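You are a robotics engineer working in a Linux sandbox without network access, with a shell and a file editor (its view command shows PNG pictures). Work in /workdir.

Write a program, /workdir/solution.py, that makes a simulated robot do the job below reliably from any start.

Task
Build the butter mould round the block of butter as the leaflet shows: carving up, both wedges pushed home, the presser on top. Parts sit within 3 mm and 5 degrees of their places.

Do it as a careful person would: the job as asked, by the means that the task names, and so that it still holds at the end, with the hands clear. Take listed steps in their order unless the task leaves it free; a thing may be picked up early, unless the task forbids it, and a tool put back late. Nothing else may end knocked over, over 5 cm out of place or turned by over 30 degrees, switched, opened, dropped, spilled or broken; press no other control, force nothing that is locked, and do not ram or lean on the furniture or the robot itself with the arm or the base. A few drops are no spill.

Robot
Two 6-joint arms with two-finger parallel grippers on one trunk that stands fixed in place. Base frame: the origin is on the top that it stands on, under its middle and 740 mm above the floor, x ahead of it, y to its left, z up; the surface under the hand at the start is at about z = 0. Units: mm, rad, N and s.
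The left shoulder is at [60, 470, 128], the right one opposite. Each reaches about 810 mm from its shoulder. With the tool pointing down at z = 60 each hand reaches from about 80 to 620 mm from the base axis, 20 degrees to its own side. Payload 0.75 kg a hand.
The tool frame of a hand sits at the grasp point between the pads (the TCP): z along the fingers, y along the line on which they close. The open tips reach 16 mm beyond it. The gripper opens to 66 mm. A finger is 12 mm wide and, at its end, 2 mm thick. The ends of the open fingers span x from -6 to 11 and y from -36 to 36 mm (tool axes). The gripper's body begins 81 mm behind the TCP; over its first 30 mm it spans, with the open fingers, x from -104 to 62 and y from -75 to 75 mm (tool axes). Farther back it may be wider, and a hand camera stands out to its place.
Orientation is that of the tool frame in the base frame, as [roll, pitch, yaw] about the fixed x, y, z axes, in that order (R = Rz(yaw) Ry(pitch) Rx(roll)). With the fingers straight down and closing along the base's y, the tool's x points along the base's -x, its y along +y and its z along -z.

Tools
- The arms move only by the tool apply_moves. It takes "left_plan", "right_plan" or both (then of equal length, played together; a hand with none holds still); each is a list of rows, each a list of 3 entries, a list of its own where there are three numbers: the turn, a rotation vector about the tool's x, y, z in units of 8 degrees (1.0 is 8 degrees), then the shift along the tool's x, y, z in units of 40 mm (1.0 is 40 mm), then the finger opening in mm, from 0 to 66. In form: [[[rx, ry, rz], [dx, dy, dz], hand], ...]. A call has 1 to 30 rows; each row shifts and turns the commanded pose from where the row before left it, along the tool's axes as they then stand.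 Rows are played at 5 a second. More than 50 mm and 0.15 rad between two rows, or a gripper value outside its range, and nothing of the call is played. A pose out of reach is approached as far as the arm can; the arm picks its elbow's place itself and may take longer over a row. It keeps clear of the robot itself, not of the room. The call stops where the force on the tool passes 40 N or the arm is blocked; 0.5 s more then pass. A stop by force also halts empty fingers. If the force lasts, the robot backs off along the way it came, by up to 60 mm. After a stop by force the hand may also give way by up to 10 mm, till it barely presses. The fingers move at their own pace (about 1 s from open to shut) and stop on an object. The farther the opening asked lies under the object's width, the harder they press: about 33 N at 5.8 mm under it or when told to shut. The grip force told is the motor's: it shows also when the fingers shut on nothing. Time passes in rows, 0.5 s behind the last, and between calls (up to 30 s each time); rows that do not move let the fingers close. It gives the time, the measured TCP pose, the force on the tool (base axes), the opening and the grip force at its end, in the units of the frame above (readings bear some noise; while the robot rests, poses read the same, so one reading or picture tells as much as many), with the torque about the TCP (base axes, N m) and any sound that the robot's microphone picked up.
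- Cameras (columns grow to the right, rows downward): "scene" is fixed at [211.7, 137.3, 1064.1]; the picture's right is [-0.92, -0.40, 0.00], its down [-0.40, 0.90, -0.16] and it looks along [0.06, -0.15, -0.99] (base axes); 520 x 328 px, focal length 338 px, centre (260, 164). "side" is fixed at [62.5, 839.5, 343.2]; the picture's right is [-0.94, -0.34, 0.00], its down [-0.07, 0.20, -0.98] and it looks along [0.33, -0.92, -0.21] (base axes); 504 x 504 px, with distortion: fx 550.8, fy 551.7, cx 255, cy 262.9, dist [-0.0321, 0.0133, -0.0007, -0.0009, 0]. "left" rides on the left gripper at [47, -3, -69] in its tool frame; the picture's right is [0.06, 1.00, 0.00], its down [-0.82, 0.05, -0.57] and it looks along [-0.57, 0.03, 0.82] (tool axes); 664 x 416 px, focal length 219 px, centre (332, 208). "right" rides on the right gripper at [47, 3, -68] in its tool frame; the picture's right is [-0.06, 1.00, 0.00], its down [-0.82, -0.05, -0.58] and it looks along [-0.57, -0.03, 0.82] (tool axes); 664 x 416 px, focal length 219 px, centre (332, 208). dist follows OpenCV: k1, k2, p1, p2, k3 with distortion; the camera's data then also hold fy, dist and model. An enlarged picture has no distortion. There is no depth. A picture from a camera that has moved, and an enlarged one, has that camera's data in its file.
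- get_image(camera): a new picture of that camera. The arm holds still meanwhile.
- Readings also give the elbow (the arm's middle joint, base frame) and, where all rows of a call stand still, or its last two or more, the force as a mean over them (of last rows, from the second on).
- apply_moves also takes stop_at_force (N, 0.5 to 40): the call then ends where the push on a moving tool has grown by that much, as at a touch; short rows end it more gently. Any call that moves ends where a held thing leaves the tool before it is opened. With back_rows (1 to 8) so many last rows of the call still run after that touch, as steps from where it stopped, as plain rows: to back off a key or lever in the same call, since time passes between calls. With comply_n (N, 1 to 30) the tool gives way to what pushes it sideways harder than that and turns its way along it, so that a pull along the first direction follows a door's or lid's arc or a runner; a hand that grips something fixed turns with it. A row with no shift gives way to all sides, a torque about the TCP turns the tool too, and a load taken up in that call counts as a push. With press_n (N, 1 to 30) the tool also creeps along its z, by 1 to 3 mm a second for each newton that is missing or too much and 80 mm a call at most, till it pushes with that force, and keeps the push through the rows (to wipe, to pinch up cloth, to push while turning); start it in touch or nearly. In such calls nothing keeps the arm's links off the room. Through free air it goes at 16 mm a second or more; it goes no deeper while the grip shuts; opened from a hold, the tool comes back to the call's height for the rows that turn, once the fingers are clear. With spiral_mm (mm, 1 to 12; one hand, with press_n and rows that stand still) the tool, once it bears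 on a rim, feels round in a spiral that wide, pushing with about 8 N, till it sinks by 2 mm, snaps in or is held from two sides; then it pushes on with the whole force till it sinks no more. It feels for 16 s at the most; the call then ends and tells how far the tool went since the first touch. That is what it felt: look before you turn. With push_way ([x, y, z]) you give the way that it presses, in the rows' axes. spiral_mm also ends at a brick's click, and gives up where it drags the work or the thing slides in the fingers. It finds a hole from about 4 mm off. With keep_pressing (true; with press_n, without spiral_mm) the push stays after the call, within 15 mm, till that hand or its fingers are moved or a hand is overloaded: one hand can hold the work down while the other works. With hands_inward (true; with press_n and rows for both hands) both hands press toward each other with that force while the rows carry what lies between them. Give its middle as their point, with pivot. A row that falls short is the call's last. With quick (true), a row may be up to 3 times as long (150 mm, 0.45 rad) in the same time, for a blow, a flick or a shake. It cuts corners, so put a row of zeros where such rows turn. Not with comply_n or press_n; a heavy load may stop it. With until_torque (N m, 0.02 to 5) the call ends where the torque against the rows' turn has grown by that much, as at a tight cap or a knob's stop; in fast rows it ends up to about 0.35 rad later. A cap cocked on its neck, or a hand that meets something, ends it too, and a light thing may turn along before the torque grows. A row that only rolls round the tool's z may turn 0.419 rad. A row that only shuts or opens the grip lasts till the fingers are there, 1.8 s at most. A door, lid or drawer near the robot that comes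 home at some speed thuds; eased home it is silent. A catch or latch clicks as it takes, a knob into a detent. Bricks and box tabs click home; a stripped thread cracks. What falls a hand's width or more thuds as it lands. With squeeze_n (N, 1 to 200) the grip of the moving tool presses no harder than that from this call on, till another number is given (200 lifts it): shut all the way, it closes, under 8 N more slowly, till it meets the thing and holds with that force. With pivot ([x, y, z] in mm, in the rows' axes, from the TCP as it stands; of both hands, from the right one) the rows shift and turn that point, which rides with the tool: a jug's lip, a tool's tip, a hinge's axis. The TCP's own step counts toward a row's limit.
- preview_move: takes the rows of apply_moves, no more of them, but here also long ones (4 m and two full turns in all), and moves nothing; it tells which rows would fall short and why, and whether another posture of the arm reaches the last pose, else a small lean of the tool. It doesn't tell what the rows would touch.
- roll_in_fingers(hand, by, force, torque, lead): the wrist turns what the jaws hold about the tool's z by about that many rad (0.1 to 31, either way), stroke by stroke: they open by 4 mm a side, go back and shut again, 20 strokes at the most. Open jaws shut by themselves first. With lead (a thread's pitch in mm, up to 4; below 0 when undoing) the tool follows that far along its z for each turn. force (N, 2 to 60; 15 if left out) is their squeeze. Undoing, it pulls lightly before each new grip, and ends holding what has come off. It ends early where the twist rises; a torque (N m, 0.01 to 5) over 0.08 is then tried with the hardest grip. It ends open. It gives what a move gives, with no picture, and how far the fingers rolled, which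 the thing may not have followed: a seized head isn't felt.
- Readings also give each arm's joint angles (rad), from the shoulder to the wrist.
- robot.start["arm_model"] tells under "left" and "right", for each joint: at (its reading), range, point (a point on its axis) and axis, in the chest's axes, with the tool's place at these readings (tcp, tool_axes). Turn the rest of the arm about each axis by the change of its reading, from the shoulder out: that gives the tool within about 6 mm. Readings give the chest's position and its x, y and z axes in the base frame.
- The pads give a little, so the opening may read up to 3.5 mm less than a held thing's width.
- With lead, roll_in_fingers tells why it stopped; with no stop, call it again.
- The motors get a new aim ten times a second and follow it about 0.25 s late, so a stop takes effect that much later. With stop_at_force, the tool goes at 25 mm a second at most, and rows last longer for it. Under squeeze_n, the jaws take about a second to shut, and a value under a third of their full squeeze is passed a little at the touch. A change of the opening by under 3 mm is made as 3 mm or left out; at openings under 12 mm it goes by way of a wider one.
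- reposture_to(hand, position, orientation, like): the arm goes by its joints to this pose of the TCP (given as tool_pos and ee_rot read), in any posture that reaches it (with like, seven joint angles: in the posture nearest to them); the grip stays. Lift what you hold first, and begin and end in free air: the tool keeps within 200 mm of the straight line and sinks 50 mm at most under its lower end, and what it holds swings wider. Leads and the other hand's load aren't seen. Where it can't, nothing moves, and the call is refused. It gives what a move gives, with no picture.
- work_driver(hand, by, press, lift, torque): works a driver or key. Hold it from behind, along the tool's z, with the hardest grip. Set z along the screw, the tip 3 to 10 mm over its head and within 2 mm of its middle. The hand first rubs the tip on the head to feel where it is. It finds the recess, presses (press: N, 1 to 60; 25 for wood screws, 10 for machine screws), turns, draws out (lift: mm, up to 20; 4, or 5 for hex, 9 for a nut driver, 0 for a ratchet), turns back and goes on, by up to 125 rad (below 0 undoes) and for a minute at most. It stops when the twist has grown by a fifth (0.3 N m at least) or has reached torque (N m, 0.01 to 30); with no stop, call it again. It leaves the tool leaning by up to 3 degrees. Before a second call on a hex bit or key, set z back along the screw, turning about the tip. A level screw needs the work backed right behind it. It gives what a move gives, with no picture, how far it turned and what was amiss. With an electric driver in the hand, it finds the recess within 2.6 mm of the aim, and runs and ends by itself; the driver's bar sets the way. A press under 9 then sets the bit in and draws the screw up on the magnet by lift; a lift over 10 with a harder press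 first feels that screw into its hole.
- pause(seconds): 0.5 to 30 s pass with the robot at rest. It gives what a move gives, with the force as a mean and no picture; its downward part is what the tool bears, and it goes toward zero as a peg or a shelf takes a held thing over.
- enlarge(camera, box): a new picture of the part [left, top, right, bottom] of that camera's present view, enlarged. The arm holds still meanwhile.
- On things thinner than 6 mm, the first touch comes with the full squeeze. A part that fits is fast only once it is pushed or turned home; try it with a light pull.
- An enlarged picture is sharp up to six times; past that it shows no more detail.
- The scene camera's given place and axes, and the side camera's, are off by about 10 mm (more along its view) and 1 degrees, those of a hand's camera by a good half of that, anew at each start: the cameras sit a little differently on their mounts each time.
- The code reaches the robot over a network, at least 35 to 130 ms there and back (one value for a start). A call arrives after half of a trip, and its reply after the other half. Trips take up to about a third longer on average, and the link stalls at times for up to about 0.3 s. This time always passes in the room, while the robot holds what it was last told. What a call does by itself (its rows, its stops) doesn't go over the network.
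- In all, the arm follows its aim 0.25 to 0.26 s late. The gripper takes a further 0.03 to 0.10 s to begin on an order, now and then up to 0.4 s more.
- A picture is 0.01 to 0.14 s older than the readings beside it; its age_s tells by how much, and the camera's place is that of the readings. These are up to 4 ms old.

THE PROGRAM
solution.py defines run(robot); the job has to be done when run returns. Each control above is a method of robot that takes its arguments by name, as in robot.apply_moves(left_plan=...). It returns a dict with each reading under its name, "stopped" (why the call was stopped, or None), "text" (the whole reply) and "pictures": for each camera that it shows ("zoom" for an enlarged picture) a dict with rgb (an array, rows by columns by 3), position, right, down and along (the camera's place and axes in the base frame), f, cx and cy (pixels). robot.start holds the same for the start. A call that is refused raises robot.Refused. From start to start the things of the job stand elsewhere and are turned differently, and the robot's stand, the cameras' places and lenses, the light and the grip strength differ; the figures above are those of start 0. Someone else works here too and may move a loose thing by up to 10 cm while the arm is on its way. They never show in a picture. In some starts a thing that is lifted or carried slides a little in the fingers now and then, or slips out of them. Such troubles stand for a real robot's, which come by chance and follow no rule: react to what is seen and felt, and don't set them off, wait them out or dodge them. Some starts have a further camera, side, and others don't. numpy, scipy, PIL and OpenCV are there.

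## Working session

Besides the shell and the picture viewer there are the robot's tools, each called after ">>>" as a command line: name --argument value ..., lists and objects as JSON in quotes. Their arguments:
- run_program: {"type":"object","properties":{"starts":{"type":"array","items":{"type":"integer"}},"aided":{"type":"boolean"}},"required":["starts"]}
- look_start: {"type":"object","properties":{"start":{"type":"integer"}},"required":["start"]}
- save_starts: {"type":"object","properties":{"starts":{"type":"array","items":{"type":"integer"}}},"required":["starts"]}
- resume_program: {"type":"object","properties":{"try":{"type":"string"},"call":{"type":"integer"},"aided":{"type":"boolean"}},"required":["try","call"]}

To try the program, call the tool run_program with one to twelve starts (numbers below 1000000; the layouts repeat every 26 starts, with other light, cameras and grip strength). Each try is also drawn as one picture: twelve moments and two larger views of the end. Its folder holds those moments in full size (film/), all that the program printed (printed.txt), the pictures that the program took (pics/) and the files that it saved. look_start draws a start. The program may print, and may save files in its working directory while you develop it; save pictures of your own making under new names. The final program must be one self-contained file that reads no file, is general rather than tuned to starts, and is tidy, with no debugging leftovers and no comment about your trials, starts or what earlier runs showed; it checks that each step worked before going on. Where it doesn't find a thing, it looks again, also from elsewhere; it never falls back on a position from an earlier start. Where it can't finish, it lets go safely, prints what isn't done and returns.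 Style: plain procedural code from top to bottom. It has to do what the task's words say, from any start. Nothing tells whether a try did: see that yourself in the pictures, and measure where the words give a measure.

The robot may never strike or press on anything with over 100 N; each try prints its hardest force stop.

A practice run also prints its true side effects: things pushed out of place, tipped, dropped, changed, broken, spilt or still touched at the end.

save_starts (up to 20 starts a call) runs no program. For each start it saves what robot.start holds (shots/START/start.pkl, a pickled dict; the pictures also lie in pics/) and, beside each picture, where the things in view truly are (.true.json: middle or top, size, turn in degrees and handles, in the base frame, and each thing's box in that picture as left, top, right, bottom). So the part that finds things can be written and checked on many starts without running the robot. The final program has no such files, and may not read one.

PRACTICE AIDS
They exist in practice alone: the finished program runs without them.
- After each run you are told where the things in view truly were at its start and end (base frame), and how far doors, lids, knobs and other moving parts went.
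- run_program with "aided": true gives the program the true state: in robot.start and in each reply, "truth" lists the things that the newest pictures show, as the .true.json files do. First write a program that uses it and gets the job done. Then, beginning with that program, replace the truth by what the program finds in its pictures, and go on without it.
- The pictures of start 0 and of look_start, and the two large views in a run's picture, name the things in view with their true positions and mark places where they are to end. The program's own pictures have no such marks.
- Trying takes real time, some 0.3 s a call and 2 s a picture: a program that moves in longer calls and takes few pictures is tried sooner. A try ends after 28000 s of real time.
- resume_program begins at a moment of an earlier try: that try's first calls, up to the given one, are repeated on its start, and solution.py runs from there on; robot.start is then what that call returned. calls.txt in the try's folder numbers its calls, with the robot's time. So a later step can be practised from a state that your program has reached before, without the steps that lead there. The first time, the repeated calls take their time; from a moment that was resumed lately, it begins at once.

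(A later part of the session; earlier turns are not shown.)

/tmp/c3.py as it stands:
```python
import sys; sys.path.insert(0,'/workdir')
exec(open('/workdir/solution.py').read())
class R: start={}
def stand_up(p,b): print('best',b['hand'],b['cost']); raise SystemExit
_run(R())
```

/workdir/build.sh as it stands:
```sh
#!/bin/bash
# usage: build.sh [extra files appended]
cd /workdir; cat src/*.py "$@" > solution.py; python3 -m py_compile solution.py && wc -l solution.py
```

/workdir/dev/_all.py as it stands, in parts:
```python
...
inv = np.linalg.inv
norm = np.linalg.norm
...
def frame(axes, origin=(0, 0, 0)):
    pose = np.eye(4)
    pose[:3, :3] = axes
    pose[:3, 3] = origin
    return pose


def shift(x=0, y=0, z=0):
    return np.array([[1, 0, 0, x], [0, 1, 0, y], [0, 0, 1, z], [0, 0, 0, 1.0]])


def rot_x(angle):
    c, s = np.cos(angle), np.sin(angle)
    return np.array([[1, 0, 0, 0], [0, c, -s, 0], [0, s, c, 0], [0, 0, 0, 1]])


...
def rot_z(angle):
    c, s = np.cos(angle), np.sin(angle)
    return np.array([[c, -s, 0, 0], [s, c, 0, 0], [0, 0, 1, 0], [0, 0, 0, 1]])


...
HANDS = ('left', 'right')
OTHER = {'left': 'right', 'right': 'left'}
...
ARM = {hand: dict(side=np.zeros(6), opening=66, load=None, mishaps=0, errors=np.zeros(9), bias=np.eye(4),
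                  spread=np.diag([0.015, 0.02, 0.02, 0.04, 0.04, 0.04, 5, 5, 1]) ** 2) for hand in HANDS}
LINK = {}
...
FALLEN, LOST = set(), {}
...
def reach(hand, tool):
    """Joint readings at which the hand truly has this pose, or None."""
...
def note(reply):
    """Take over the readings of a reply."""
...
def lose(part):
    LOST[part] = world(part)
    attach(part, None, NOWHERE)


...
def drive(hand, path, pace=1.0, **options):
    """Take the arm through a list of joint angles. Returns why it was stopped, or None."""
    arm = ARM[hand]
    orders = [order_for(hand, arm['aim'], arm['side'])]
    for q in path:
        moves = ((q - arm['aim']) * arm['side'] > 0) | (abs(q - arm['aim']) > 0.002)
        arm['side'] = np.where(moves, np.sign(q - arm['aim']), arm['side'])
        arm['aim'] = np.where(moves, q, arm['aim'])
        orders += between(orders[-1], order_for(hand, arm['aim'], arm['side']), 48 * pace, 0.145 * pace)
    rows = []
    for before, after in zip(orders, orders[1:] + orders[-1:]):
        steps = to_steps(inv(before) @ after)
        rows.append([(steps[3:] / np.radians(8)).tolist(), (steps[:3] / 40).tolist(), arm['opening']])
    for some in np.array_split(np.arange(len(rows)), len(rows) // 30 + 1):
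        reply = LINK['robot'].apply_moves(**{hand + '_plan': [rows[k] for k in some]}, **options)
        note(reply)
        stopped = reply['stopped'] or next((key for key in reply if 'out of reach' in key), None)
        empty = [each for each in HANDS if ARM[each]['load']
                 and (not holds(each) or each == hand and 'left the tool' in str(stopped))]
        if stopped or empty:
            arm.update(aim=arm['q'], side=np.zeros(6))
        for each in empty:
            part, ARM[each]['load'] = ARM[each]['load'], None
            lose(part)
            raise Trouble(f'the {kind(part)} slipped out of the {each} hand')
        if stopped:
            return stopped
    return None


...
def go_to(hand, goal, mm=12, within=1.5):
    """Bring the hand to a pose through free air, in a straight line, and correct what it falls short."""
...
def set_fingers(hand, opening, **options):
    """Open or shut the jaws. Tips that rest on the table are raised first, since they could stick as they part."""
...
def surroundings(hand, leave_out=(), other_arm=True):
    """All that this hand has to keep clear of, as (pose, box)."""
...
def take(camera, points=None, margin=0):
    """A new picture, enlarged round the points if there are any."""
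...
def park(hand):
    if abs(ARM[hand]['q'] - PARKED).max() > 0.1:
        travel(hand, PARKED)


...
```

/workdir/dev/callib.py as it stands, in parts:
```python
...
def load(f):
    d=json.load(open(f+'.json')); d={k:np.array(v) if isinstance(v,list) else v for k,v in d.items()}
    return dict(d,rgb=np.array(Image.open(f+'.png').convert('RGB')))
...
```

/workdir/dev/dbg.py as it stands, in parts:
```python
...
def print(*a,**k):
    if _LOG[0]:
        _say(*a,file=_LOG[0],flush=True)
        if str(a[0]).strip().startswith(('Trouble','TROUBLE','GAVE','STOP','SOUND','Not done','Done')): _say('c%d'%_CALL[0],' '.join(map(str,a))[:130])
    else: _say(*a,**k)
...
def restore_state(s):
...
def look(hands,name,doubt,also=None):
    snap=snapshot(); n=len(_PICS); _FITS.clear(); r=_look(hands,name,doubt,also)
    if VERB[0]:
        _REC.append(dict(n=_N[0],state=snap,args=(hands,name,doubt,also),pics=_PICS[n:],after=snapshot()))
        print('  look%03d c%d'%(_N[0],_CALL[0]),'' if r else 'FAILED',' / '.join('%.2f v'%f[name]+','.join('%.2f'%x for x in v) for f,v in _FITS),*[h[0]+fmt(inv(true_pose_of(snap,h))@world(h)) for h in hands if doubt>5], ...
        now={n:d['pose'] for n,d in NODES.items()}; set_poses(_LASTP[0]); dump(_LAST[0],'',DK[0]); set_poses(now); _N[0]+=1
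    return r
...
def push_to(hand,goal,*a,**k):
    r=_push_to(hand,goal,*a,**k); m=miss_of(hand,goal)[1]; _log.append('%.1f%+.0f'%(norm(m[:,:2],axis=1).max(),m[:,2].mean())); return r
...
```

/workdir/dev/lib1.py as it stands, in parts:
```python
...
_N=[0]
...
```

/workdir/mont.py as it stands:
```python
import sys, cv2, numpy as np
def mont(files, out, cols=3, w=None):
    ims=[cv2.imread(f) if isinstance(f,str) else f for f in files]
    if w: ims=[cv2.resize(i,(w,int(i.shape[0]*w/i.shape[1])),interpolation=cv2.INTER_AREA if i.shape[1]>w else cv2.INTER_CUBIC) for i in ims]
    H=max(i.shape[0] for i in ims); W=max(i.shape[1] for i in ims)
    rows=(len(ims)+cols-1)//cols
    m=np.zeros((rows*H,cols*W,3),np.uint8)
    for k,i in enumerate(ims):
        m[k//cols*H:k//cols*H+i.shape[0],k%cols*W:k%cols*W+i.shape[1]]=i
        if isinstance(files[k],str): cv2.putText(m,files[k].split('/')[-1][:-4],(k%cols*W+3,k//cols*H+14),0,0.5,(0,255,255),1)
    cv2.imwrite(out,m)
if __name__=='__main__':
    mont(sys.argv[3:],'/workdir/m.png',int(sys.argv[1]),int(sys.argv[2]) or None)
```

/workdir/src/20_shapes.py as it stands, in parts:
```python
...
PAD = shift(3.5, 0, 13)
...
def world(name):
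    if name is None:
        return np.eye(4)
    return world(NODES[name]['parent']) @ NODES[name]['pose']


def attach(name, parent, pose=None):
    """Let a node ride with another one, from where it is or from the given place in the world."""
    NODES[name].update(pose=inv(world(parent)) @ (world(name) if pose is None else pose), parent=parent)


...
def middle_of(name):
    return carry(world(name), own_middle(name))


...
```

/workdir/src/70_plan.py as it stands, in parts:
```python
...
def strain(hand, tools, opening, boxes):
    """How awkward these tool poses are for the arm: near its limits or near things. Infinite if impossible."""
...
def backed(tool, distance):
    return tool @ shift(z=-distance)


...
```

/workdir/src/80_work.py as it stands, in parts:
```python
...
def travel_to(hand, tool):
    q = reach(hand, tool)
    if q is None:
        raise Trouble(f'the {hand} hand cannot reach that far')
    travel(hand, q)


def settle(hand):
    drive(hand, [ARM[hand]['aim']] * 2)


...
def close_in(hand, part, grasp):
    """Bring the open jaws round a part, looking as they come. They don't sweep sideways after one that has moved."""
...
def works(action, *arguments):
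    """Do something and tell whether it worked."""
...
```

```bash
cd /workdir; sed -n 60,189p src/20_shapes.py | grep -n -i -E "end board|bevel|FINGER" ; cat > dev/flat4.py <<'EOF'
def snap(hand,tag):
    v=take(hand); cv2.imwrite('s%03d%s.jpg'%(_CALL[0],tag),v['rgb'][100:330,150:520,::-1]); print('   ',tag,'c%d'%_CALL[0],'gap',ARM[hand]['gap'],'F',ARM[hand]['force'])
def pinch(part,squeeze):
    T=world(part); foot=shift(*T[:2,3],0)@rot_z(np.arctan2(T[1,2],T[0,2]))
    best=None
    for hand,flip in itertools.product(HANDS,(0,np.pi)):
        tips=rot_x(np.pi)@shift(x=-6,z=-3)@rot_z(flip)@inv(PAD)
        tools=[foot@shift(x,0,2.5)@tips for x in (-6,-1,6)]
        cost=strain(hand,[backed(tools[0],55),*tools],66,surroundings(hand,[part],False))
        if best is None or cost<best[0]: best=(cost,hand,tips)
    cost,hand,tips=best; print('best',hand,cost)
    if not hasattr(LINK['robot'],'Refused'): raise SystemExit
    rel=inv(T)@foot
    park(OTHER[hand]); set_fingers(hand,66,squeeze_n=200)
    travel_to(hand,backed(foot@shift(-6,0,2.5)@tips,55))
    try:
        close_in(hand,part,dict(pose=rel@shift(-6,0,2.5)@tips))
        look([hand],part,4); foot=world(part)@rel
        go_to(hand,foot@shift(-3,0,2.5)@tips,3,0.6); snap(hand,'a')
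        drive(hand,[reach(hand,foot@shift(x,1.5*np.sin(x*1.5),2.5)@tips) for x in np.linspace(-1,8.4,10)]); snap(hand,'b')
        set_fingers(hand,0,squeeze_n=squeeze); settle(hand); snap(hand,'c')
        if ARM[hand]['gap']>50:
            for t0,t1 in ((0,0.4),(0.4,1.0),(1.0,1.57)):
                drive(hand,[reach(hand,foot@shift(8.4+77*(1-np.cos(t)),0,2.5+77*np.sin(t))@tips) for t in np.linspace(t0,t1,5)[1:]]); snap(hand,'d')
        set_fingers(hand,66,squeeze_n=200)
    finally:
        push_to(hand, backed(world(hand), 55), 5)
        lose(part)
def _run(robot):
    LINK['robot']=robot
    restore_state(_pickle.load(open('/workdir/runs/066_start316/locate184.pkl','rb'))[0]); note(robot.start); _N[0]=500
    _CALL[0]=184
    part='end board 1'; LOST.clear(); FALLEN.add(part)
    up=np.array([-0.966,0.259,0]); up/=norm(up); n=np.array([0,0,1.]); R=np.c_[np.cross(n,up),n,up]
    attach(part,None,frame(R,np.array([176.1,-272.5,5.2])-39.5*up))
    for squeeze in (4,15):
        pinch(part,squeeze)
        works(recover,'end board')
        print('Done: board at',middle_of(part),'normal',world(part)[:3,1].round(2).tolist(),'up',world(part)[:3,2].round(2).tolist())
        if abs(world(part)[2,1])<0.9: break
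EOF
./build.sh dev/dbg.py dev/flat4.py; python3 /tmp/c3.py
```

```text
29:    'side board': [block(-59.6, 59.6, -6, 6, 4.5, 85, 'beech'), bevelled_foot(90, 6)] + mirrored(SIDE_END, -1, 1),
30:    'end board': [block(-34.5, 34.5, -5, 5, 4.5, 79, 'beech'), bevelled_foot(34.5, 5)],
55:# A hand, in the tool's axes. A finger is a row of outlines, measured from its own jaw.
57:FINGER_OUTLINES = [oblong(-1.5, 8.4, -0.15, 1.45, 16), oblong(-16.55, 16.55, 4.06, 19.6, -25),
59:FINGER = [loft(FINGER_OUTLINES[1], FINGER_OUTLINES[0], 'black'),
60:          dict(loft(FINGER_OUTLINES[2], FINGER_OUTLINES[1], 'black'), edges=np.zeros((0, 2, 3)))]
2439 solution.py
best right 0.0
```

>>> resume_program --try "066_start316" --call 184

```text
start 316: the program ran to its end; ended at 499 s after 146 calls; force stops 0; side effects: none; picture: runs/070_start316/film.png
truly, at the start (base frame, mm): butter mould bed middle [220.0, -32.0, 32.0], turned -172.0 degrees; carved wheat plate middle [224.0, 122.0, 8.0], turned 175.0 degrees; block of cold butter middle [252.0, 345.0, 28.0], turned -174.0 degrees; grooved side board middle [389.0, 290.0, 61.0], turned -101.0 degrees; grooved side board middle [440.0, 280.0, 61.0], turned -101.0 degrees; end board middle [284.0, -243.0, 48.0], turned 3.0 degrees; end board middle [336.0, -240.0, 48.0], turned 3.0 degrees; wedge middle [443.0, -267.0, 57.0], turned -62.0 degrees; tie bar middle [348.0, -400.0, 8.0], turned 172.0 degrees; wedge middle [472.0, -322.0, 57.0], turned -62.0 degrees; tie bar middle [226.0, -372.0, 8.0], turned 57.0 degrees; presser middle [446.0, -91.0, 30.0], turned 40.0 degrees; short drying block middle [310.0, -241.0, 12.0], turned -87.0 degrees; wedge block middle [458.0, -295.0, 18.0], turned -62.0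 degrees; long drying block middle [415.0, 285.0, 12.0], turned -101.0 degrees; butter slab middle [283.0, 326.0, 3.0], turned -84.0 degrees
truly, at the end (base frame, mm): butter mould bed middle [220.0, -32.0, 32.0], turned -172.0 degrees; carved wheat plate middle [224.0, 122.0, 8.0], turned 175.0 degrees; block of cold butter middle [252.0, 345.0, 28.0], turned -174.0 degrees; grooved side board middle [389.0, 290.0, 61.0], turned -101.0 degrees; grooved side board middle [440.0, 280.0, 61.0], turned -101.0 degrees; end board middle [150.0, -278.0, 5.0], turned -26.0 degrees; end board middle [335.0, -240.0, 48.0], turned 3.0 degrees; wedge middle [443.0, -267.0, 57.0], turned -62.0 degrees; tie bar middle [348.0, -400.0, 8.0], turned 172.0 degrees; wedge middle [472.0, -322.0, 57.0], turned -62.0 degrees; tie bar middle [226.0, -372.0, 8.0], turned 57.0 degrees; presser middle [446.0, -91.0, 30.0], turned 40.0 degrees; butter slab middle [283.0, 326.0, 3.0], turned -84.0 degrees; short drying block middle [309.0, -241.0, 12.0], turned -87.0 degrees; long drying block middle [415.0, 285.0, 12.0], turned -101.0 degrees; wedge block middle [458.0, -295.0, 18.0], turned -62.0 degrees
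[ WARN:0@62.396] global loadsave.cpp:1063 imwrite_ Unsupported depth image for selected encoder is fallbacked to CV_8U.
c255 Done: board at [ 165.7 -265.4    5.2] normal [0.0, -0.0, -1.0] up [-0.97, 0.23, -0.0]
c330 Done: board at [ 149.  -274.9    5.3] normal [0.0, -0.0, -1.0] up [-0.9, 0.44, -0.01]
real 142 s, cpu 33 s seated 0 looks 508
```

```bash
cd /workdir; R=runs/070_start316; cat $R/log.txt | head -50; python3 mont.py 3 560 $R/s*.jpg
```

```text
best right 0.0
  look500 c187  0.95 v0.95 r[-0.1 0.7 -0.5|-0.1 0.0 -0.0] go
  look501 c189  0.96 v0.96 go 0.6-0
  look502 c191  0.95 v0.95 go 0.6-0
  look503 c193  0.96 v0.96 go 1.0-0
    a c196 gap 65.8 F [ 1.8  0.8 -1.6]
    b c198 gap 65.8 F [ 2.8  1.6 -1.5]
    c c201 gap 0.0 F [ 0.8  0.3 -0.4]
LOSTAT end board 1 [214.0 -283.5 4.7|61.3 -80.4 -80.1] from [281.2 -240.7 8.0|-0.0 0.0 -86.9]
LOCATE c230 end board 1 0.93 3 [ 165.5 -265.3    6.2] yaw -103 tilt 91 z 0..12 5s
LOCATE c255 end board 1 0.91 4 [ 165.7 -265.4    5.2] yaw 76 tilt 90 z 0..10 5s
Done: board at [ 165.7 -265.4    5.2] normal [0.0, -0.0, -1.0] up [-0.97, 0.23, -0.0]
best right 0.0
  look504 c259  0.95 v0.95 r[0.1 0.8 -0.4|-0.1 0.0 0.0] go 0.6-1 0.5-0 3.4-1 1.6-0
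  look505 c261  0.96 v0.96 go 0.8+0
  look506 c263  0.95 v0.95 go 1.3+0
  look507 c265  0.96 v0.96 go 0.7+0
    a c272 gap 66.0 F [ 0.9  2.6 -1.7]
    b c274 gap 66.0 F [ 2.5  1.9 -0.6]
    c c277 gap 0.0 F [ 2.1  2.6 -0.7]
LOSTAT end board 1 [204.0 -275.6 5.0|-75.4 -59.3 59.3] from [281.2 -240.7 8.0|-0.0 0.0 -86.9]
LOCATE c306 end board 1 0.94 3 [ 148.9 -274.9    5.5] yaw -116 tilt 90 z 0..11 5s
LOCATE c330 end board 1 0.91 4 [ 149.  -274.9    5.3] yaw 64 tilt 90 z 0..11 5s
Done: board at [ 149.  -274.9    5.3] normal [0.0, -0.0, -1.0] up [-0.9, 0.44, -0.01]
```

View /workdir/m.png

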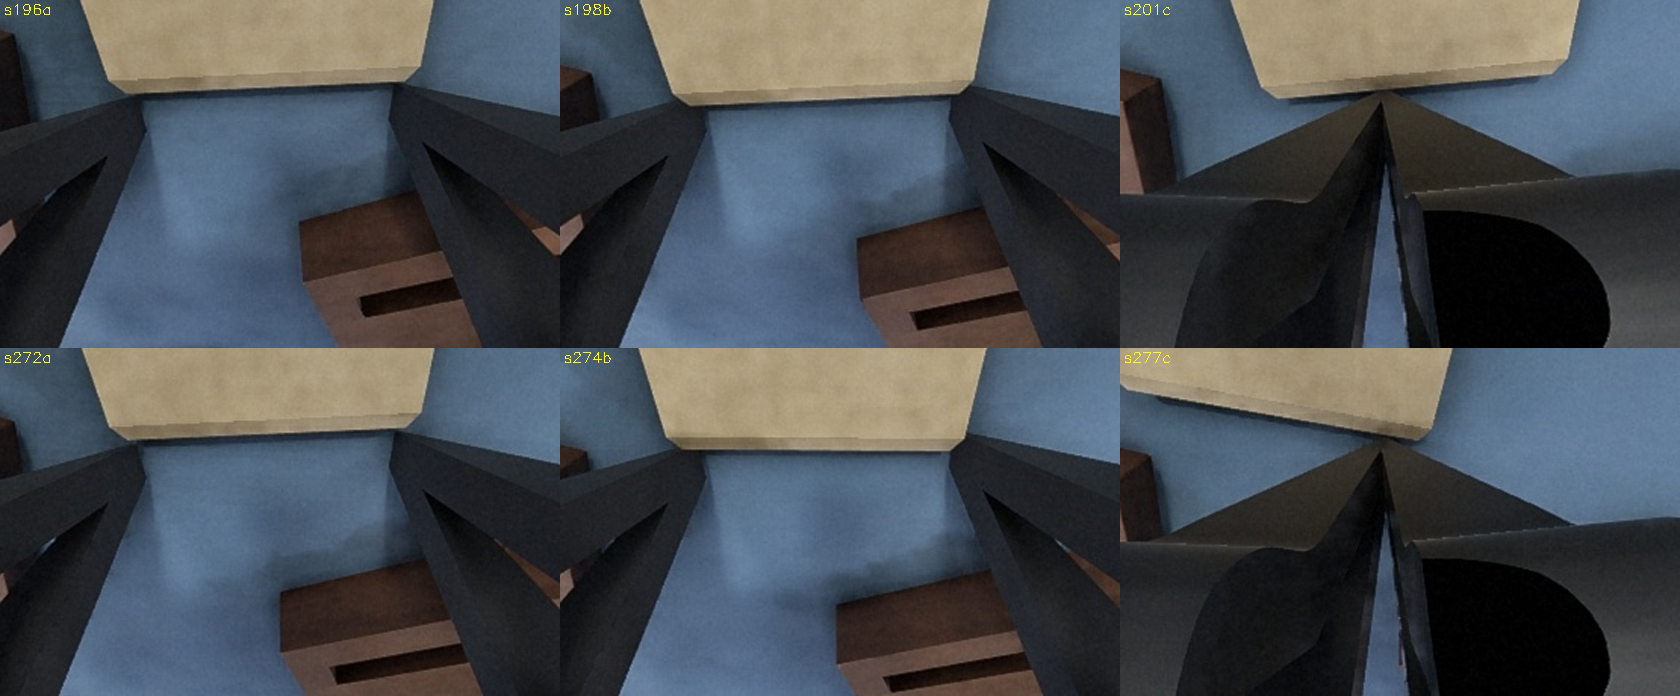

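```bash
cd /workdir; for r in $(ls runs | cut -d_ -f1 | sort -u); do n=$(ls -d runs/${r}_* | wc -l); [ $n -ge 6 ] && echo "$r n=$n $(cat runs/${r}_*/printed.txt 2>/dev/null | grep -o 'the [a-z ]* slipped out' | sed 's/the //; s/ slipped out//' | sort | uniq -c | tr -s ' \n' ' ') | notdone $(grep -l 'Not done' runs/${r}_*/printed.txt | wc -l)"; done; grep -l "end board slipped" runs/*/printed.txt | tr '\n' ' '
```

```text
015 n=12  | notdone 0
020 n=6  | notdone 0
023 n=12  2 butter 1 side board  | notdone 0
030 n=8  5 butter 8 plate 4 side board  | notdone 6
031 n=8  7 butter 8 plate 10 side board  | notdone 2
033 n=12  1 butter  | notdone 0
034 n=10  10 butter 10 plate 15 side board  | notdone 3
037 n=12  | notdone 2
040 n=12  1 butter 2 end board 2 presser  | notdone 0
044 n=12  1 plate 1 side board 1 tie bar  | notdone 0
045 n=12  1 plate 1 presser 1 side board 2 tie bar 1 wedge  | notdone 1
048 n=12  1 butter 1 end board 1 presser 1 tie bar  | notdone 0
051 n=12  1 end board 1 side board  | notdone 0
056 n=12  1 presser  | notdone 1
059 n=12  1 plate 1 side board  | notdone 0
060 n=12  | notdone 0
061 n=12  5 butter 1 end board 1 side board  | notdone 0
062 n=12  1 butter 1 end board 1 plate  | notdone 0
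063 n=12  2 butter 1 end board  | notdone 1
runs/040_start208/printed.txt runs/040_start218/printed.txt runs/048_start307/printed.txt runs/051_start312/printed.txt runs/061_start362/printed.txt runs/062_start374/printed.txt runs/063_start208811/printed.txt 
```

```bash
cd /workdir; mkdir -p bak/src_shove && cp src/* bak/src_shove/ && cp bak/src_062/* src/ && ./build.sh && cp solution.py bak/solution_final_c.py; diff bak/solution_final_b.py solution.py; grep -n -i -E "pickle|open\(|truth|imwrite|debug|start [0-9]" solution.py; awk 'length>120' solution.py | wc -l; python3 -m pyflakes solution.py 2>&1 | head; python3 -c "import ast;ast.parse(open('solution.py').read())"; sed -n 1,30p solution.py
```

```text
2164 solution.py
1920c1920
<     """Whether a part is down on its seat. The mould guides all parts but the butter, which may be off by the slack."""
---
>     """Whether a part is down on its seat. The butter and the presser have play there, which the slack limits."""
1922c1922,1923
<     sideways, upward = {'butter': (slack, 2.3), 'wedge': (9, 3.3)}.get(kind(part), (5, 2.3))
---
>     limits = {'butter': (slack, 2.3), 'presser': (2 * slack - 0.5, 2.3), 'wedge': (9, 3.3)}
>     sideways, upward = limits.get(kind(part), (5, 2.3))
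0
python3.13: No module named pyflakes
"""Build the butter mould round the block of butter, in the leaflet's order.

Every thing is a small solid model. The cameras fit these models to the edges in their
pictures, which tells where things lie and where the hands truly are. One hand carries
a part, the other one watches, and the last millimetres are found by touch.
Units are mm and rad; a pose is a 4 x 4 matrix.
"""
import itertools

import cv2
import numpy as np
from scipy.linalg import block_diag
from scipy.spatial.transform import Rotation

inv = np.linalg.inv
norm = np.linalg.norm
RANDOM = np.random.default_rng(0)


# ---------------------------------------------------------------- poses

def frame(axes, origin=(0, 0, 0)):
    pose = np.eye(4)
    pose[:3, :3] = axes
    pose[:3, 3] = origin
    return pose


def shift(x=0, y=0, z=0):
    return np.array([[1, 0, 0, x], [0, 1, 0, y], [0, 0, 1, z], [0, 0, 0, 1.0]])
```

>>> run_program --starts '[380,381,382,383,384,385,386,387,388,389,390,391]'

```text
start 380: the program ran to its end; ended at 1019 s after 700 calls; force stops 0; side effects: none; picture: runs/071_start380/film.png
truly, at the start (base frame, mm): butter mould bed middle [404.0, 37.0, 32.0], turned -13.0 degrees; carved wheat plate middle [221.0, 30.0, 8.0], turned 105.0 degrees; block of cold butter middle [229.0, 332.0, 28.0], turned -34.0 degrees; grooved side board middle [418.0, 253.0, 61.0], turned -83.0 degrees; grooved side board middle [470.0, 259.0, 61.0], turned -83.0 degrees; end board middle [270.0, -174.0, 48.0], turned -30.0 degrees; end board middle [315.0, -200.0, 48.0], turned -30.0 degrees; wedge middle [431.0, -376.0, 57.0], turned -103.0 degrees; tie bar middle [361.0, -340.0, 8.0], turned -179.0 degrees; wedge middle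 [417.0, -437.0, 57.0], turned -103.0 degrees; tie bar middle [233.0, -282.0, 8.0], turned -95.0 degrees; presser middle [211.0, -404.0, 30.0], turned -29.0 degrees; short drying block middle [293.0, -187.0, 12.0], turned -120.0 degrees; wedge block middle [424.0, -406.0, 18.0], turned -103.0 degrees; long drying block middle [444.0, 256.0, 12.0], turned -83.0 degrees; butter slab middle [267.0, 299.0, 3.0], turned -106.0 degrees
truly, at the end (base frame, mm): butter mould bed middle [404.0, 37.0, 32.0], turned -13.0 degrees; carved wheat plate middle [405.0, 37.0, 26.0], turned -13.0 degrees; block of cold butter middle [404.0, 36.0, 55.0], turned 167.0 degrees; grooved side board middle [397.0, 2.0, 65.0], turned 167.0 degrees; grooved side board middle [413.0, 71.0, 65.0], turned -13.0 degrees; end board middle [341.0, 51.0, 58.0], turned -13.0 degrees; end board middle [468.0, 22.0, 58.0], turned 167.0 degrees; wedge middle [416.0, 83.0, 67.0], turned -13.0 degrees; tie bar middle [327.0, 55.0, 105.0], turned -13.0 degrees; wedge middle [394.0, -10.0, 67.0], turned -13.0 degrees; tie bar middle [483.0, 18.0, 105.0], turned 167.0 degrees; presser middle [405.0, 36.0, 107.0], turned 167.0 degrees; butter slab middle [267.0, 299.0, 3.0], turned -106.0 degrees; wedge block middle [421.0, -408.0, 18.0], turned -103.0 degrees; short drying block middle [291.0, -189.0, 12.0], turned -120.0 degrees
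Trouble: the tie bar is not where it was
Done: the mould is built.

start 381: the program ran to its end; ended at 1004 s after 615 calls; force stops 0; side effects: none; picture: runs/071_start381/film.png
truly, at the start (base frame, mm): butter mould bed middle [294.0, 66.0, 32.0], turned 97.0 degrees; carved wheat plate middle [249.0, 263.0, 8.0], turned -105.0 degrees; block of cold butter middle [102.0, 234.0, 22.0], turned 82.0 degrees; grooved side board middle [419.0, 316.0, 61.0], turned -78.0 degrees; grooved side board middle [470.0, 327.0, 61.0], turned -78.0 degrees; end board middle [409.0, -136.0, 48.0], turned 11.0 degrees; end board middle [460.0, -126.0, 48.0], turned 11.0 degrees; wedge middle [442.0, -276.0, 57.0], turned -96.0 degrees; tie bar middle [78.0, -318.0, 8.0], turned 126.0 degrees; wedge middle [435.0, -337.0, 57.0], turned -96.0 degrees; tie bar middle [335.0, -264.0, 8.0], turned 150.0 degrees; presser middle [211.0, -134.0, 30.0], turned -29.0 degrees; short drying block middle [434.0, -131.0, 12.0], turned -79.0 degrees; wedge block middle [439.0, -307.0, 18.0], turned -96.0 degrees; long drying block middle [445.0, 321.0, 12.0], turned -78.0 degrees; leaflet middle [629.0, 11.0, 133.0], turned -89.0 degrees
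truly, at the end (base frame, mm): butter mould bed middle [295.0, 67.0, 32.0], turned 97.0 degrees; carved wheat plate middle [295.0, 68.0, 26.0], turned -83.0 degrees; block of cold butter middle [294.0, 69.0, 55.0], turned 96.0 degrees; grooved side board middle [259.0, 63.0, 65.0], turned 97.0 degrees; grooved side board middle [330.0, 72.0, 65.0], turned -83.0 degrees; end board middle [302.0, 3.0, 58.0], turned -83.0 degrees; end board middle [287.0, 132.0, 58.0], turned 97.0 degrees; wedge middle [342.0, 73.0, 67.0], turned -83.0 degrees; tie bar middle [304.0, -12.0, 105.0], turned -83.0 degrees; wedge middle [247.0, 62.0, 67.0], turned -83.0 degrees; tie bar middle [285.0, 148.0, 105.0], turned -83.0 degrees; presser middle [295.0, 69.0, 107.0], turned -83.0 degrees; butter slab middle [270.0, 420.0, 3.0], turned -90.0 degrees; wedge block middle [437.0, -306.0, 18.0], turned -96.0 degrees; long drying block middle [442.0, 321.0, 12.0], turned -77.0 degrees
Done: the mould is built.

start 382: the program ran to its end; ended at 958 s after 602 calls; force stops 0; side effects: none; picture: runs/071_start382/film.png
truly, at the start (base frame, mm): butter mould bed middle [394.0, -98.0, 32.0], turned 136.0 degrees; carved wheat plate middle [138.0, 24.0, 8.0], turned 148.0 degrees; block of cold butter middle [189.0, 319.0, 28.0], turned -167.0 degrees; grooved side board middle [383.0, 177.0, 61.0], turned -81.0 degrees; grooved side board middle [434.0, 186.0, 61.0], turned -81.0 degrees; end board middle [397.0, -335.0, 48.0], turned 2.0 degrees; end board middle [449.0, -334.0, 48.0], turned 2.0 degrees; wedge middle [414.0, -434.0, 57.0], turned -94.0 degrees; tie bar middle [252.0, -542.0, 8.0], turned -162.0 degrees; wedge middle [410.0, -496.0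, 57.0], turned -94.0 degrees; tie bar middle [304.0, -301.0, 8.0], turned 172.0 degrees; presser middle [159.0, -311.0, 30.0], turned 28.0 degrees; wedge block middle [412.0, -465.0, 18.0], turned -94.0 degrees; short drying block middle [423.0, -335.0, 12.0], turned -88.0 degrees; long drying block middle [409.0, 181.0, 12.0], turned -81.0 degrees; butter slab middle [191.0, 276.0, 3.0], turned -109.0 degrees
truly, at the end (base frame, mm): butter mould bed middle [396.0, -97.0, 32.0], turned 136.0 degrees; carved wheat plate middle [396.0, -96.0, 26.0], turned 136.0 degrees; block of cold butter middle [396.0, -98.0, 55.0], turned -44.0 degrees; grooved side board middle [371.0, -122.0, 65.0], turned 136.0 degrees; grooved side board middle [421.0, -71.0, 65.0], turned -44.0 degrees; end board middle [443.0, -142.0, 58.0], turned -44.0 degrees; end board middle [350.0, -52.0, 58.0], turned -44.0 degrees; wedge middle [362.0, -130.0, 67.0], turned -44.0 degrees; tie bar middle [338.0, -40.0, 105.0], turned -44.0 degrees; wedge middle [430.0, -63.0, 67.0], turned -44.0 degrees; tie bar middle [454.0, -153.0, 105.0], turned 135.0 degrees; presser middle [396.0, -95.0, 107.0], turned -44.0 degrees; wedge block middle [411.0, -465.0, 18.0], turned -94.0 degrees; butter slab middle [191.0, 276.0, 3.0], turned -109.0 degrees; short drying block middle [420.0, -335.0, 12.0], turned -89.0 degrees
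Done: the mould is built.

start 383: the program ran to its end; ended at 936 s after 641 calls; force stops 0; side effects: none; picture: runs/071_start383/film.png
truly, at the start (base frame, mm): butter mould bed middle [221.0, 56.0, 32.0], turned 157.0 degrees; carved wheat plate middle [242.0, 303.0, 8.0], turned -85.0 degrees; block of cold butter middle [107.0, 252.0, 22.0], turned -84.0 degrees; grooved side board middle [453.0, 374.0, 61.0], turned -89.0 degrees; grooved side board middle [505.0, 375.0, 61.0], turned -89.0 degrees; end board middle [387.0, -59.0, 48.0], turned 10.0 degrees; end board middle [439.0, -51.0, 48.0], turned 10.0 degrees; wedge middle [320.0, -276.0, 57.0], turned -82.0 degrees; tie bar middle [423.0, -280.0, 8.0], turned -175.0 degrees; wedge middle [329.0, -338.0, 57.0], turned -82.0 degrees; tie bar middle [528.0, -162.0, 8.0], turned -75.0 degrees; presser middle [417.0, 177.0, 30.0], turned 92.0 degrees; short drying block middle [413.0, -55.0, 12.0], turned -80.0 degrees; wedge block middle [324.0, -307.0, 18.0], turned -82.0 degrees; leaflet middle [652.0, 167.0, 133.0], turned -86.0 degrees; long drying block middle [479.0, 375.0, 12.0], turned -89.0 degrees
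truly, at the end (base frame, mm): butter mould bed middle [221.0, 57.0, 32.0], turned 157.0 degrees; carved wheat plate middle [222.0, 57.0, 26.0], turned -23.0 degrees; block of cold butter middle [221.0, 56.0, 55.0], turned -23.0 degrees; grooved side board middle [235.0, 90.0, 65.0], turned -23.0 degrees; grooved side board middle [207.0, 24.0, 65.0], turned 157.0 degrees; end board middle [281.0, 31.0, 58.0], turned -23.0 degrees; end board middle [161.0, 82.0, 58.0], turned -23.0 degrees; wedge middle [239.0, 102.0, 67.0], turned 157.0 degrees; tie bar middle [295.0, 25.0, 105.0], turned -23.0 degrees; wedge middle [203.0, 12.0, 67.0], turned -23.0 degrees; tie bar middle [147.0, 88.0, 105.0], turned -22.0 degrees; presser middle [221.0, 56.0, 107.0], turned 157.0 degrees; butter slab middle [270.0, 470.0, 3.0], turned -90.0 degrees; wedge block middle [321.0, -309.0, 18.0], turned -82.0 degrees; long drying block middle [476.0, 375.0, 12.0], turned -89.0 degrees
Trouble: the presser is not where it was
Done: the mould is built.

start 384: the program ran to its end; ended at 986 s after 620 calls; force stops 0; side effects: none; picture: runs/071_start384/film.png
truly, at the start (base frame, mm): butter mould bed middle [360.0, 38.0, 32.0], turned 63.0 degrees; carved wheat plate middle [161.0, 21.0, 8.0], turned -88.0 degrees; block of cold butter middle [168.0, 340.0, 27.0], turned 40.0 degrees; grooved side board middle [383.0, 327.0, 61.0], turned -99.0 degrees; grooved side board middle [435.0, 319.0, 61.0], turned -99.0 degrees; end board middle [379.0, -234.0, 48.0], turned 13.0 degrees; end board middle [429.0, -222.0, 48.0], turned 13.0 degrees; wedge middle [424.0, -360.0, 57.0], turned -119.0 degrees; tie bar middle [193.0, -328.0, 8.0], turned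 109.0 degrees; wedge middle [394.0, -414.0, 57.0], turned -119.0 degrees; tie bar middle [218.0, -433.0, 8.0], turned -178.0 degrees; presser middle [100.0, -125.0, 30.0], turned 4.0 degrees; short drying block middle [404.0, -228.0, 12.0], turned -77.0 degrees; long drying block middle [409.0, 323.0, 12.0], turned -99.0 degrees; butter slab middle [199.0, 300.0, 3.0], turned -121.0 degrees; wedge block middle [409.0, -387.0, 18.0], turned -119.0 degrees
truly, at the end (base frame, mm): butter mould bed middle [361.0, 38.0, 32.0], turned 63.0 degrees; carved wheat plate middle [361.0, 38.0, 26.0], turned 63.0 degrees; block of cold butter middle [362.0, 38.0, 55.0], turned -117.0 degrees; grooved side board middle [393.0, 22.0, 65.0], turned -117.0 degrees; grooved side board middle [329.0, 54.0, 65.0], turned 63.0 degrees; end board middle [331.0, -21.0, 58.0], turned 63.0 degrees; end board middle [390.0, 96.0, 58.0], turned 63.0 degrees; wedge middle [317.0, 59.0, 67.0], turned -117.0 degrees; tie bar middle [397.0, 110.0, 105.0], turned 64.0 degrees; wedge middle [403.0, 16.0, 67.0], turned -117.0 degrees; tie bar middle [325.0, -34.0, 105.0], turned 63.0 degrees; presser middle [362.0, 38.0, 107.0], turned 64.0 degrees; butter slab middle [199.0, 300.0, 3.0], turned -121.0 degrees; wedge block middle [404.0, -385.0, 18.0], turned -118.0 degrees; long drying block middle [407.0, 324.0, 12.0], turned -99.0 degrees; short drying block middle [404.0, -228.0, 12.0], turned -76.0 degrees
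Done: the mould is built.

start 385: the program ran to its end; ended at 1218 s after 742 calls; force stops 0; side effects: none; picture: runs/071_start385/film.png
truly, at the start (base frame, mm): butter mould bed middle [254.0, -39.0, 32.0], turned -87.0 degrees; carved wheat plate middle [383.0, -105.0, 8.0], turned 77.0 degrees; block of cold butter middle [40.0, 216.0, 26.0], turned 79.0 degrees; grooved side board middle [339.0, 219.0, 61.0], turned -109.0 degrees; grooved side board middle [389.0, 202.0, 61.0], turned -109.0 degrees; end board middle [264.0, -252.0, 48.0], turned 3.0 degrees; end board middle [316.0, -250.0, 48.0], turned 3.0 degrees; wedge middle [373.0, -392.0, 57.0], turned -83.0 degrees; tie bar middle [239.0, -394.0, 8.0], turned 78.0 degrees; wedge middle [381.0, -454.0, 57.0], turned -83.0 degrees; tie bar middle [442.0, -291.0, 8.0], turned 178.0 degrees; presser middle [138.0, -254.0, 30.0], turned -7.0 degrees; leaflet middle [578.0, 30.0, 133.0], turned -95.0 degrees; long drying block middle [364.0, 210.0, 12.0], turned -109.0 degrees; short drying block middle [290.0, -251.0, 12.0], turned -87.0 degrees; wedge block middle [377.0, -423.0, 18.0], turned -83.0 degrees
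truly, at the end (base frame, mm): butter mould bed middle [254.0, -39.0, 32.0], turned -87.0 degrees; carved wheat plate middle [254.0, -38.0, 26.0], turned -87.0 degrees; block of cold butter middle [255.0, -40.0, 55.0], turned -88.0 degrees; grooved side board middle [290.0, -37.0, 65.0], turned -87.0 degrees; grooved side board middle [219.0, -41.0, 65.0], turned 93.0 degrees; end board middle [258.0, -104.0, 58.0], turned -87.0 degrees; end board middle [251.0, 26.0, 58.0], turned -87.0 degrees; wedge middle [302.0, -37.0, 67.0], turned -87.0 degrees; tie bar middle [250.0, 41.0, 105.0], turned -87.0 degrees; wedge middle [206.0, -41.0, 67.0], turned 93.0 degrees; tie bar middle [259.0, -119.0, 105.0], turned 93.0 degrees; presser middle [255.0, -39.0, 107.0], turned 93.0 degrees; wedge block middle [376.0, -423.0, 18.0], turned -83.0 degrees; short drying block middle [289.0, -251.0, 12.0], turned -87.0 degrees; butter slab middle [97.0, 267.0, 3.0], turned -67.0 degrees; long drying block middle [362.0, 211.0, 12.0], turned -109.0 degrees
Trouble: the plate slipped out of the right hand
Trouble: the butter does not sit right
Trouble: the butter slipped out of the right hand
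Done: the mould is built.

start 386: the program ran to its end; ended at 879 s after 559 calls; force stops 0; side effects: none; picture: runs/071_start386/film.png
truly, at the start (base frame, mm): butter mould bed middle [395.0, -43.0, 32.0], turned 106.0 degrees; carved wheat plate middle [234.0, -62.0, 8.0], turned -84.0 degrees; block of cold butter middle [169.0, 303.0, 26.0], turned -147.0 degrees; grooved side board middle [389.0, 198.0, 61.0], turned -85.0 degrees; grooved side board middle [441.0, 203.0, 61.0], turned -85.0 degrees; end board middle [390.0, -301.0, 48.0], turned -2.0 degrees; end board middle [442.0, -303.0, 48.0], turned -2.0 degrees; wedge middle [346.0, -407.0, 57.0], turned -111.0 degrees; tie bar middle [213.0, -539.0, 8.0], turned 156.0 degrees; wedge middle [324.0, -465.0, 57.0], turned -111.0 degrees; tie bar middle [453.0, -570.0, 8.0], turned 66.0 degrees; presser middle [184.0, -236.0, 30.0], turned -110.0 degrees; long drying block middle [415.0, 201.0, 12.0], turned -85.0 degrees; short drying block middle [416.0, -302.0, 12.0], turned -92.0 degrees; wedge block middle [335.0, -436.0, 18.0], turned -111.0 degrees; butter slab middle [221.0, 236.0, 3.0], turned -107.0 degrees
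truly, at the end (base frame, mm): butter mould bed middle [396.0, -43.0, 32.0], turned 106.0 degrees; carved wheat plate middle [395.0, -43.0, 26.0], turned -74.0 degrees; block of cold butter middle [397.0, -43.0, 55.0], turned 106.0 degrees; grooved side board middle [361.0, -52.0, 65.0], turned 106.0 degrees; grooved side board middle [430.0, -32.0, 65.0], turned -74.0 degrees; end board middle [377.0, 20.0, 58.0], turned -74.0 degrees; end board middle [413.0, -105.0, 58.0], turned -74.0 degrees; wedge middle [349.0, -55.0, 67.0], turned 106.0 degrees; tie bar middle [418.0, -119.0, 105.0], turned -73.0 degrees; wedge middle [441.0, -29.0, 67.0], turned -74.0 degrees; tie bar middle [374.0, 35.0, 105.0], turned -74.0 degrees; presser middle [396.0, -43.0, 107.0], turned 106.0 degrees; wedge block middle [331.0, -437.0, 18.0], turned -111.0 degrees; butter slab middle [221.0, 236.0, 3.0], turned -107.0 degrees; short drying block middle [412.0, -302.0, 12.0], turned -92.0 degrees
Done: the mould is built.

start 387: the program ran to its end; ended at 1152 s after 662 calls; force stops 0; side effects: none; picture: runs/071_start387/film.png
truly, at the start (base frame, mm): butter mould bed middle [360.0, 183.0, 32.0], turned 20.0 degrees; carved wheat plate middle [101.0, 220.0, 8.0], turned -86.0 degrees; block of cold butter middle [213.0, 559.0, 28.0], turned -66.0 degrees; grooved side board middle [350.0, 419.0, 61.0], turned -92.0 degrees; grooved side board middle [402.0, 417.0, 61.0], turned -92.0 degrees; end board middle [302.0, 7.0, 48.0], turned -5.0 degrees; end board middle [353.0, 2.0, 48.0], turned -5.0 degrees; wedge middle [435.0, -265.0, 57.0], turned -86.0 degrees; tie bar middle [234.0, -122.0, 8.0], turned -60.0 degrees; wedge middle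 [440.0, -327.0, 57.0], turned -86.0 degrees; tie bar middle [475.0, -142.0, 8.0], turned 90.0 degrees; presser middle [231.0, -237.0, 30.0], turned -31.0 degrees; short drying block middle [328.0, 4.0, 12.0], turned -95.0 degrees; long drying block middle [376.0, 418.0, 12.0], turned -92.0 degrees; wedge block middle [438.0, -296.0, 18.0], turned -86.0 degrees; leaflet middle [625.0, 193.0, 133.0], turned -87.0 degrees
truly, at the end (base frame, mm): butter mould bed middle [360.0, 182.0, 32.0], turned 20.0 degrees; block of cold butter middle [361.0, 182.0, 55.0], turned 20.0 degrees; grooved side board middle [372.0, 149.0, 65.0], turned -160.0 degrees; grooved side board middle [347.0, 216.0, 65.0], turned 20.0 degrees; end board middle [422.0, 205.0, 58.0], turned 20.0 degrees; end board middle [298.0, 160.0, 58.0], turned 20.0 degrees; wedge middle [375.0, 137.0, 67.0], turned 20.0 degrees; tie bar middle [285.0, 155.0, 105.0], turned 20.0 degrees; wedge middle [344.0, 227.0, 67.0], turned 20.0 degrees; tie bar middle [436.0, 209.0, 105.0], turned 20.0 degrees; presser middle [361.0, 183.0, 107.0], turned 19.0 degrees; butter slab middle [238.0, 494.0, 3.0], turned -101.0 degrees; long drying block middle [373.0, 418.0, 12.0], turned -92.0 degrees; wedge block middle [437.0, -296.0, 18.0], turned -86.0 degrees
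Trouble: the tie bar slipped out of the right hand
Done: the mould is built.

start 388: the program ran to its end; ended at 1013 s after 649 calls; force stops 0; side effects: none; picture: runs/071_start388/film.png
truly, at the start (base frame, mm): butter mould bed middle [365.0, -54.0, 32.0], turned 161.0 degrees; carved wheat plate middle [133.0, 85.0, 8.0], turned 11.0 degrees; block of cold butter middle [221.0, 393.0, 27.0], turned -8.0 degrees; grooved side board middle [435.0, 187.0, 61.0], turned -84.0 degrees; grooved side board middle [487.0, 192.0, 61.0], turned -84.0 degrees; end board middle [303.0, -245.0, 48.0], turned 24.0 degrees; end board middle [350.0, -223.0, 48.0], turned 24.0 degrees; wedge middle [394.0, -346.0, 57.0], turned -84.0 degrees; tie bar middle [482.0, -317.0, 8.0], turned 8.0 degrees; wedge middle [401.0, -408.0, 57.0], turned -84.0 degrees; tie bar middle [134.0, -327.0, 8.0], turned -58.0 degrees; presser middle [88.0, -194.0, 30.0], turned 67.0 degrees; wedge block middle [397.0, -377.0, 18.0], turned -84.0 degrees; long drying block middle [461.0, 189.0, 12.0], turned -84.0 degrees; short drying block middle [326.0, -234.0, 12.0], turned -66.0 degrees; leaflet middle [639.0, -33.0, 133.0], turned -87.0 degrees
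truly, at the end (base frame, mm): butter mould bed middle [365.0, -54.0, 32.0], turned 161.0 degrees; carved wheat plate middle [365.0, -55.0, 26.0], turned 161.0 degrees; block of cold butter middle [366.0, -54.0, 55.0], turned 161.0 degrees; grooved side board middle [353.0, -88.0, 65.0], turned 161.0 degrees; grooved side board middle [377.0, -20.0, 65.0], turned -19.0 degrees; end board middle [426.0, -76.0, 58.0], turned 161.0 degrees; end board middle [304.0, -33.0, 58.0], turned -19.0 degrees; wedge middle [380.0, -9.0, 67.0], turned -19.0 degrees; tie bar middle [441.0, -81.0, 105.0], turned -19.0 degrees; wedge middle [349.0, -99.0, 67.0], turned 161.0 degrees; tie bar middle [290.0, -27.0, 105.0], turned 161.0 degrees; presser middle [364.0, -54.0, 107.0], turned 161.0 degrees; butter slab middle [256.0, 328.0, 3.0], turned -104.0 degrees; wedge block middle [395.0, -378.0, 18.0], turned -84.0 degrees; short drying block middle [326.0, -234.0, 12.0], turned -66.0 degrees
Trouble: the presser slipped out of the right hand
Done: the mould is built.

start 389: the program ran to its end; ended at 1000 s after 665 calls; force stops 0; side effects: none; picture: runs/071_start389/film.png
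truly, at the start (base frame, mm): butter mould bed middle [246.0, 21.0, 32.0], turned 25.0 degrees; carved wheat plate middle [193.0, 245.0, 8.0], turned -88.0 degrees; block of cold butter middle [222.0, 457.0, 28.0], turned -109.0 degrees; grooved side board middle [428.0, 344.0, 61.0], turned -89.0 degrees; grooved side board middle [480.0, 345.0, 61.0], turned -89.0 degrees; end board middle [426.0, -156.0, 48.0], turned -13.0 degrees; end board middle [477.0, -167.0, 48.0], turned -13.0 degrees; wedge middle [390.0, -276.0, 57.0], turned -104.0 degrees; tie bar middle [563.0, -298.0, 8.0], turned 8.0 degrees; wedge middle [375.0, -336.0, 57.0], turned -104.0 degrees; tie bar middle [257.0, -373.0, 8.0], turned -8.0 degrees; presser middle [241.0, -214.0, 30.0], turned -178.0 degrees; short drying block middle [451.0, -161.0, 12.0], turned -103.0 degrees; wedge block middle [383.0, -306.0, 18.0], turned -104.0 degrees; long drying block middle [454.0, 345.0, 12.0], turned -89.0 degrees; leaflet middle [633.0, 7.0, 133.0], turned -94.0 degrees
truly, at the end (base frame, mm): butter mould bed middle [246.0, 22.0, 32.0], turned 25.0 degrees; carved wheat plate middle [245.0, 22.0, 26.0], turned -155.0 degrees; block of cold butter middle [245.0, 23.0, 55.0], turned 25.0 degrees; grooved side board middle [262.0, -10.0, 65.0], turned -154.0 degrees; grooved side board middle [231.0, 54.0, 65.0], turned 25.0 degrees; end board middle [305.0, 50.0, 58.0], turned 25.0 degrees; end board middle [187.0, -6.0, 58.0], turned 26.0 degrees; wedge middle [226.0, 66.0, 67.0], turned -155.0 degrees; tie bar middle [172.0, -12.0, 105.0], turned 26.0 degrees; wedge middle [267.0, -21.0, 67.0], turned 25.0 degrees; tie bar middle [318.0, 57.0, 105.0], turned -154.0 degrees; presser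 middle [245.0, 22.0, 107.0], turned 25.0 degrees; butter slab middle [216.0, 430.0, 3.0], turned -82.0 degrees; wedge block middle [382.0, -307.0, 18.0], turned -105.0 degrees; long drying block middle [453.0, 345.0, 12.0], turned -89.0 degrees
Trouble: the butter slipped out of the left hand
Done: the mould is built.

start 390: the program ran to its end; ended at 866 s after 609 calls; force stops 0; side effects: none; picture: runs/071_start390/film.png
truly, at the start (base frame, mm): butter mould bed middle [389.0, -16.0, 32.0], turned -59.0 degrees; carved wheat plate middle [198.0, 61.0, 8.0], turned -96.0 degrees; block of cold butter middle [175.0, 280.0, 28.0], turned -65.0 degrees; grooved side board middle [407.0, 301.0, 61.0], turned -89.0 degrees; grooved side board middle [459.0, 302.0, 61.0], turned -89.0 degrees; end board middle [432.0, -210.0, 48.0], turned -4.0 degrees; end board middle [484.0, -214.0, 48.0], turned -4.0 degrees; wedge middle [285.0, -218.0, 57.0], turned -55.0 degrees; tie bar middle [201.0, -389.0, 8.0], turned 84.0 degrees; wedge middle [321.0, -269.0, 57.0], turned -55.0 degrees; tie bar middle [123.0, -236.0, 8.0], turned 18.0 degrees; presser middle [225.0, -98.0, 30.0], turned 84.0 degrees; wedge block middle [303.0, -243.0, 18.0], turned -55.0 degrees; short drying block middle [458.0, -212.0, 12.0], turned -94.0 degrees; long drying block middle [433.0, 302.0, 12.0], turned -89.0 degrees; leaflet middle [652.0, 40.0, 133.0], turned -86.0 degrees
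truly, at the end (base frame, mm): butter mould bed middle [392.0, -17.0, 32.0], turned -59.0 degrees; carved wheat plate middle [392.0, -16.0, 26.0], turned -59.0 degrees; block of cold butter middle [392.0, -17.0, 55.0], turned -59.0 degrees; grooved side board middle [423.0, 1.0, 65.0], turned -59.0 degrees; grooved side board middle [362.0, -36.0, 65.0], turned 122.0 degrees; end board middle [358.0, 39.0, 58.0], turned -59.0 degrees; end board middle [427.0, -73.0, 58.0], turned -59.0 degrees; wedge middle [432.0, 9.0, 67.0], turned -59.0 degrees; tie bar middle [435.0, -87.0, 105.0], turned -59.0 degrees; wedge middle [352.0, -43.0, 67.0], turned 122.0 degrees; tie bar middle [350.0, 51.0, 105.0], turned 122.0 degrees; presser middle [393.0, -18.0, 107.0], turned 122.0 degrees; butter slab middle [208.0, 283.0, 3.0], turned -91.0 degrees; wedge block middle [300.0, -245.0, 18.0], turned -54.0 degrees; long drying block middle [431.0, 302.0, 12.0], turned -89.0 degrees
Done: the mould is built.

start 391: the program ran to its end; ended at 936 s after 608 calls; force stops 0; side effects: none; picture: runs/071_start391/film.png
truly, at the start (base frame, mm): butter mould bed middle [364.0, 99.0, 32.0], turned 127.0 degrees; carved wheat plate middle [205.0, 294.0, 8.0], turned -8.0 degrees; block of cold butter middle [216.0, 530.0, 28.0], turned -80.0 degrees; grooved side board middle [384.0, 419.0, 61.0], turned -110.0 degrees; grooved side board middle [433.0, 401.0, 61.0], turned -110.0 degrees; end board middle [333.0, -139.0, 48.0], turned 5.0 degrees; end board middle [385.0, -135.0, 48.0], turned 5.0 degrees; wedge middle [476.0, -253.0, 57.0], turned -100.0 degrees; tie bar middle [212.0, -306.0, 8.0], turned 33.0 degrees; wedge middle [465.0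, -314.0, 57.0], turned -100.0 degrees; tie bar middle [136.0, -64.0, 8.0], turned 154.0 degrees; presser middle [127.0, 171.0, 30.0], turned -101.0 degrees; short drying block middle [359.0, -137.0, 12.0], turned -85.0 degrees; wedge block middle [471.0, -283.0, 18.0], turned -100.0 degrees; leaflet middle [610.0, 28.0, 133.0], turned -87.0 degrees; long drying block middle [409.0, 410.0, 12.0], turned -110.0 degrees
truly, at the end (base frame, mm): butter mould bed middle [365.0, 100.0, 32.0], turned 127.0 degrees; carved wheat plate middle [365.0, 100.0, 26.0], turned -53.0 degrees; block of cold butter middle [365.0, 99.0, 55.0], turned -52.0 degrees; grooved side board middle [337.0, 78.0, 65.0], turned 127.0 degrees; grooved side board middle [394.0, 121.0, 65.0], turned -53.0 degrees; end board middle [326.0, 152.0, 58.0], turned 127.0 degrees; end board middle [405.0, 48.0, 58.0], turned -53.0 degrees; wedge middle [403.0, 129.0, 67.0], turned -53.0 degrees; tie bar middle [413.0, 36.0, 105.0], turned 127.0 degrees; wedge middle [326.0, 71.0, 67.0], turned -53.0 degrees; tie bar middle [317.0, 163.0, 105.0], turned 127.0 degrees; presser middle [364.0, 99.0, 107.0], turned 127.0 degrees; butter slab middle [216.0, 459.0, 3.0], turned -92.0 degrees; long drying block middle [406.0, 411.0, 12.0], turned -110.0 degrees; wedge block middle [469.0, -286.0, 18.0], turned -100.0 degrees
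Done: the mould is built.
```

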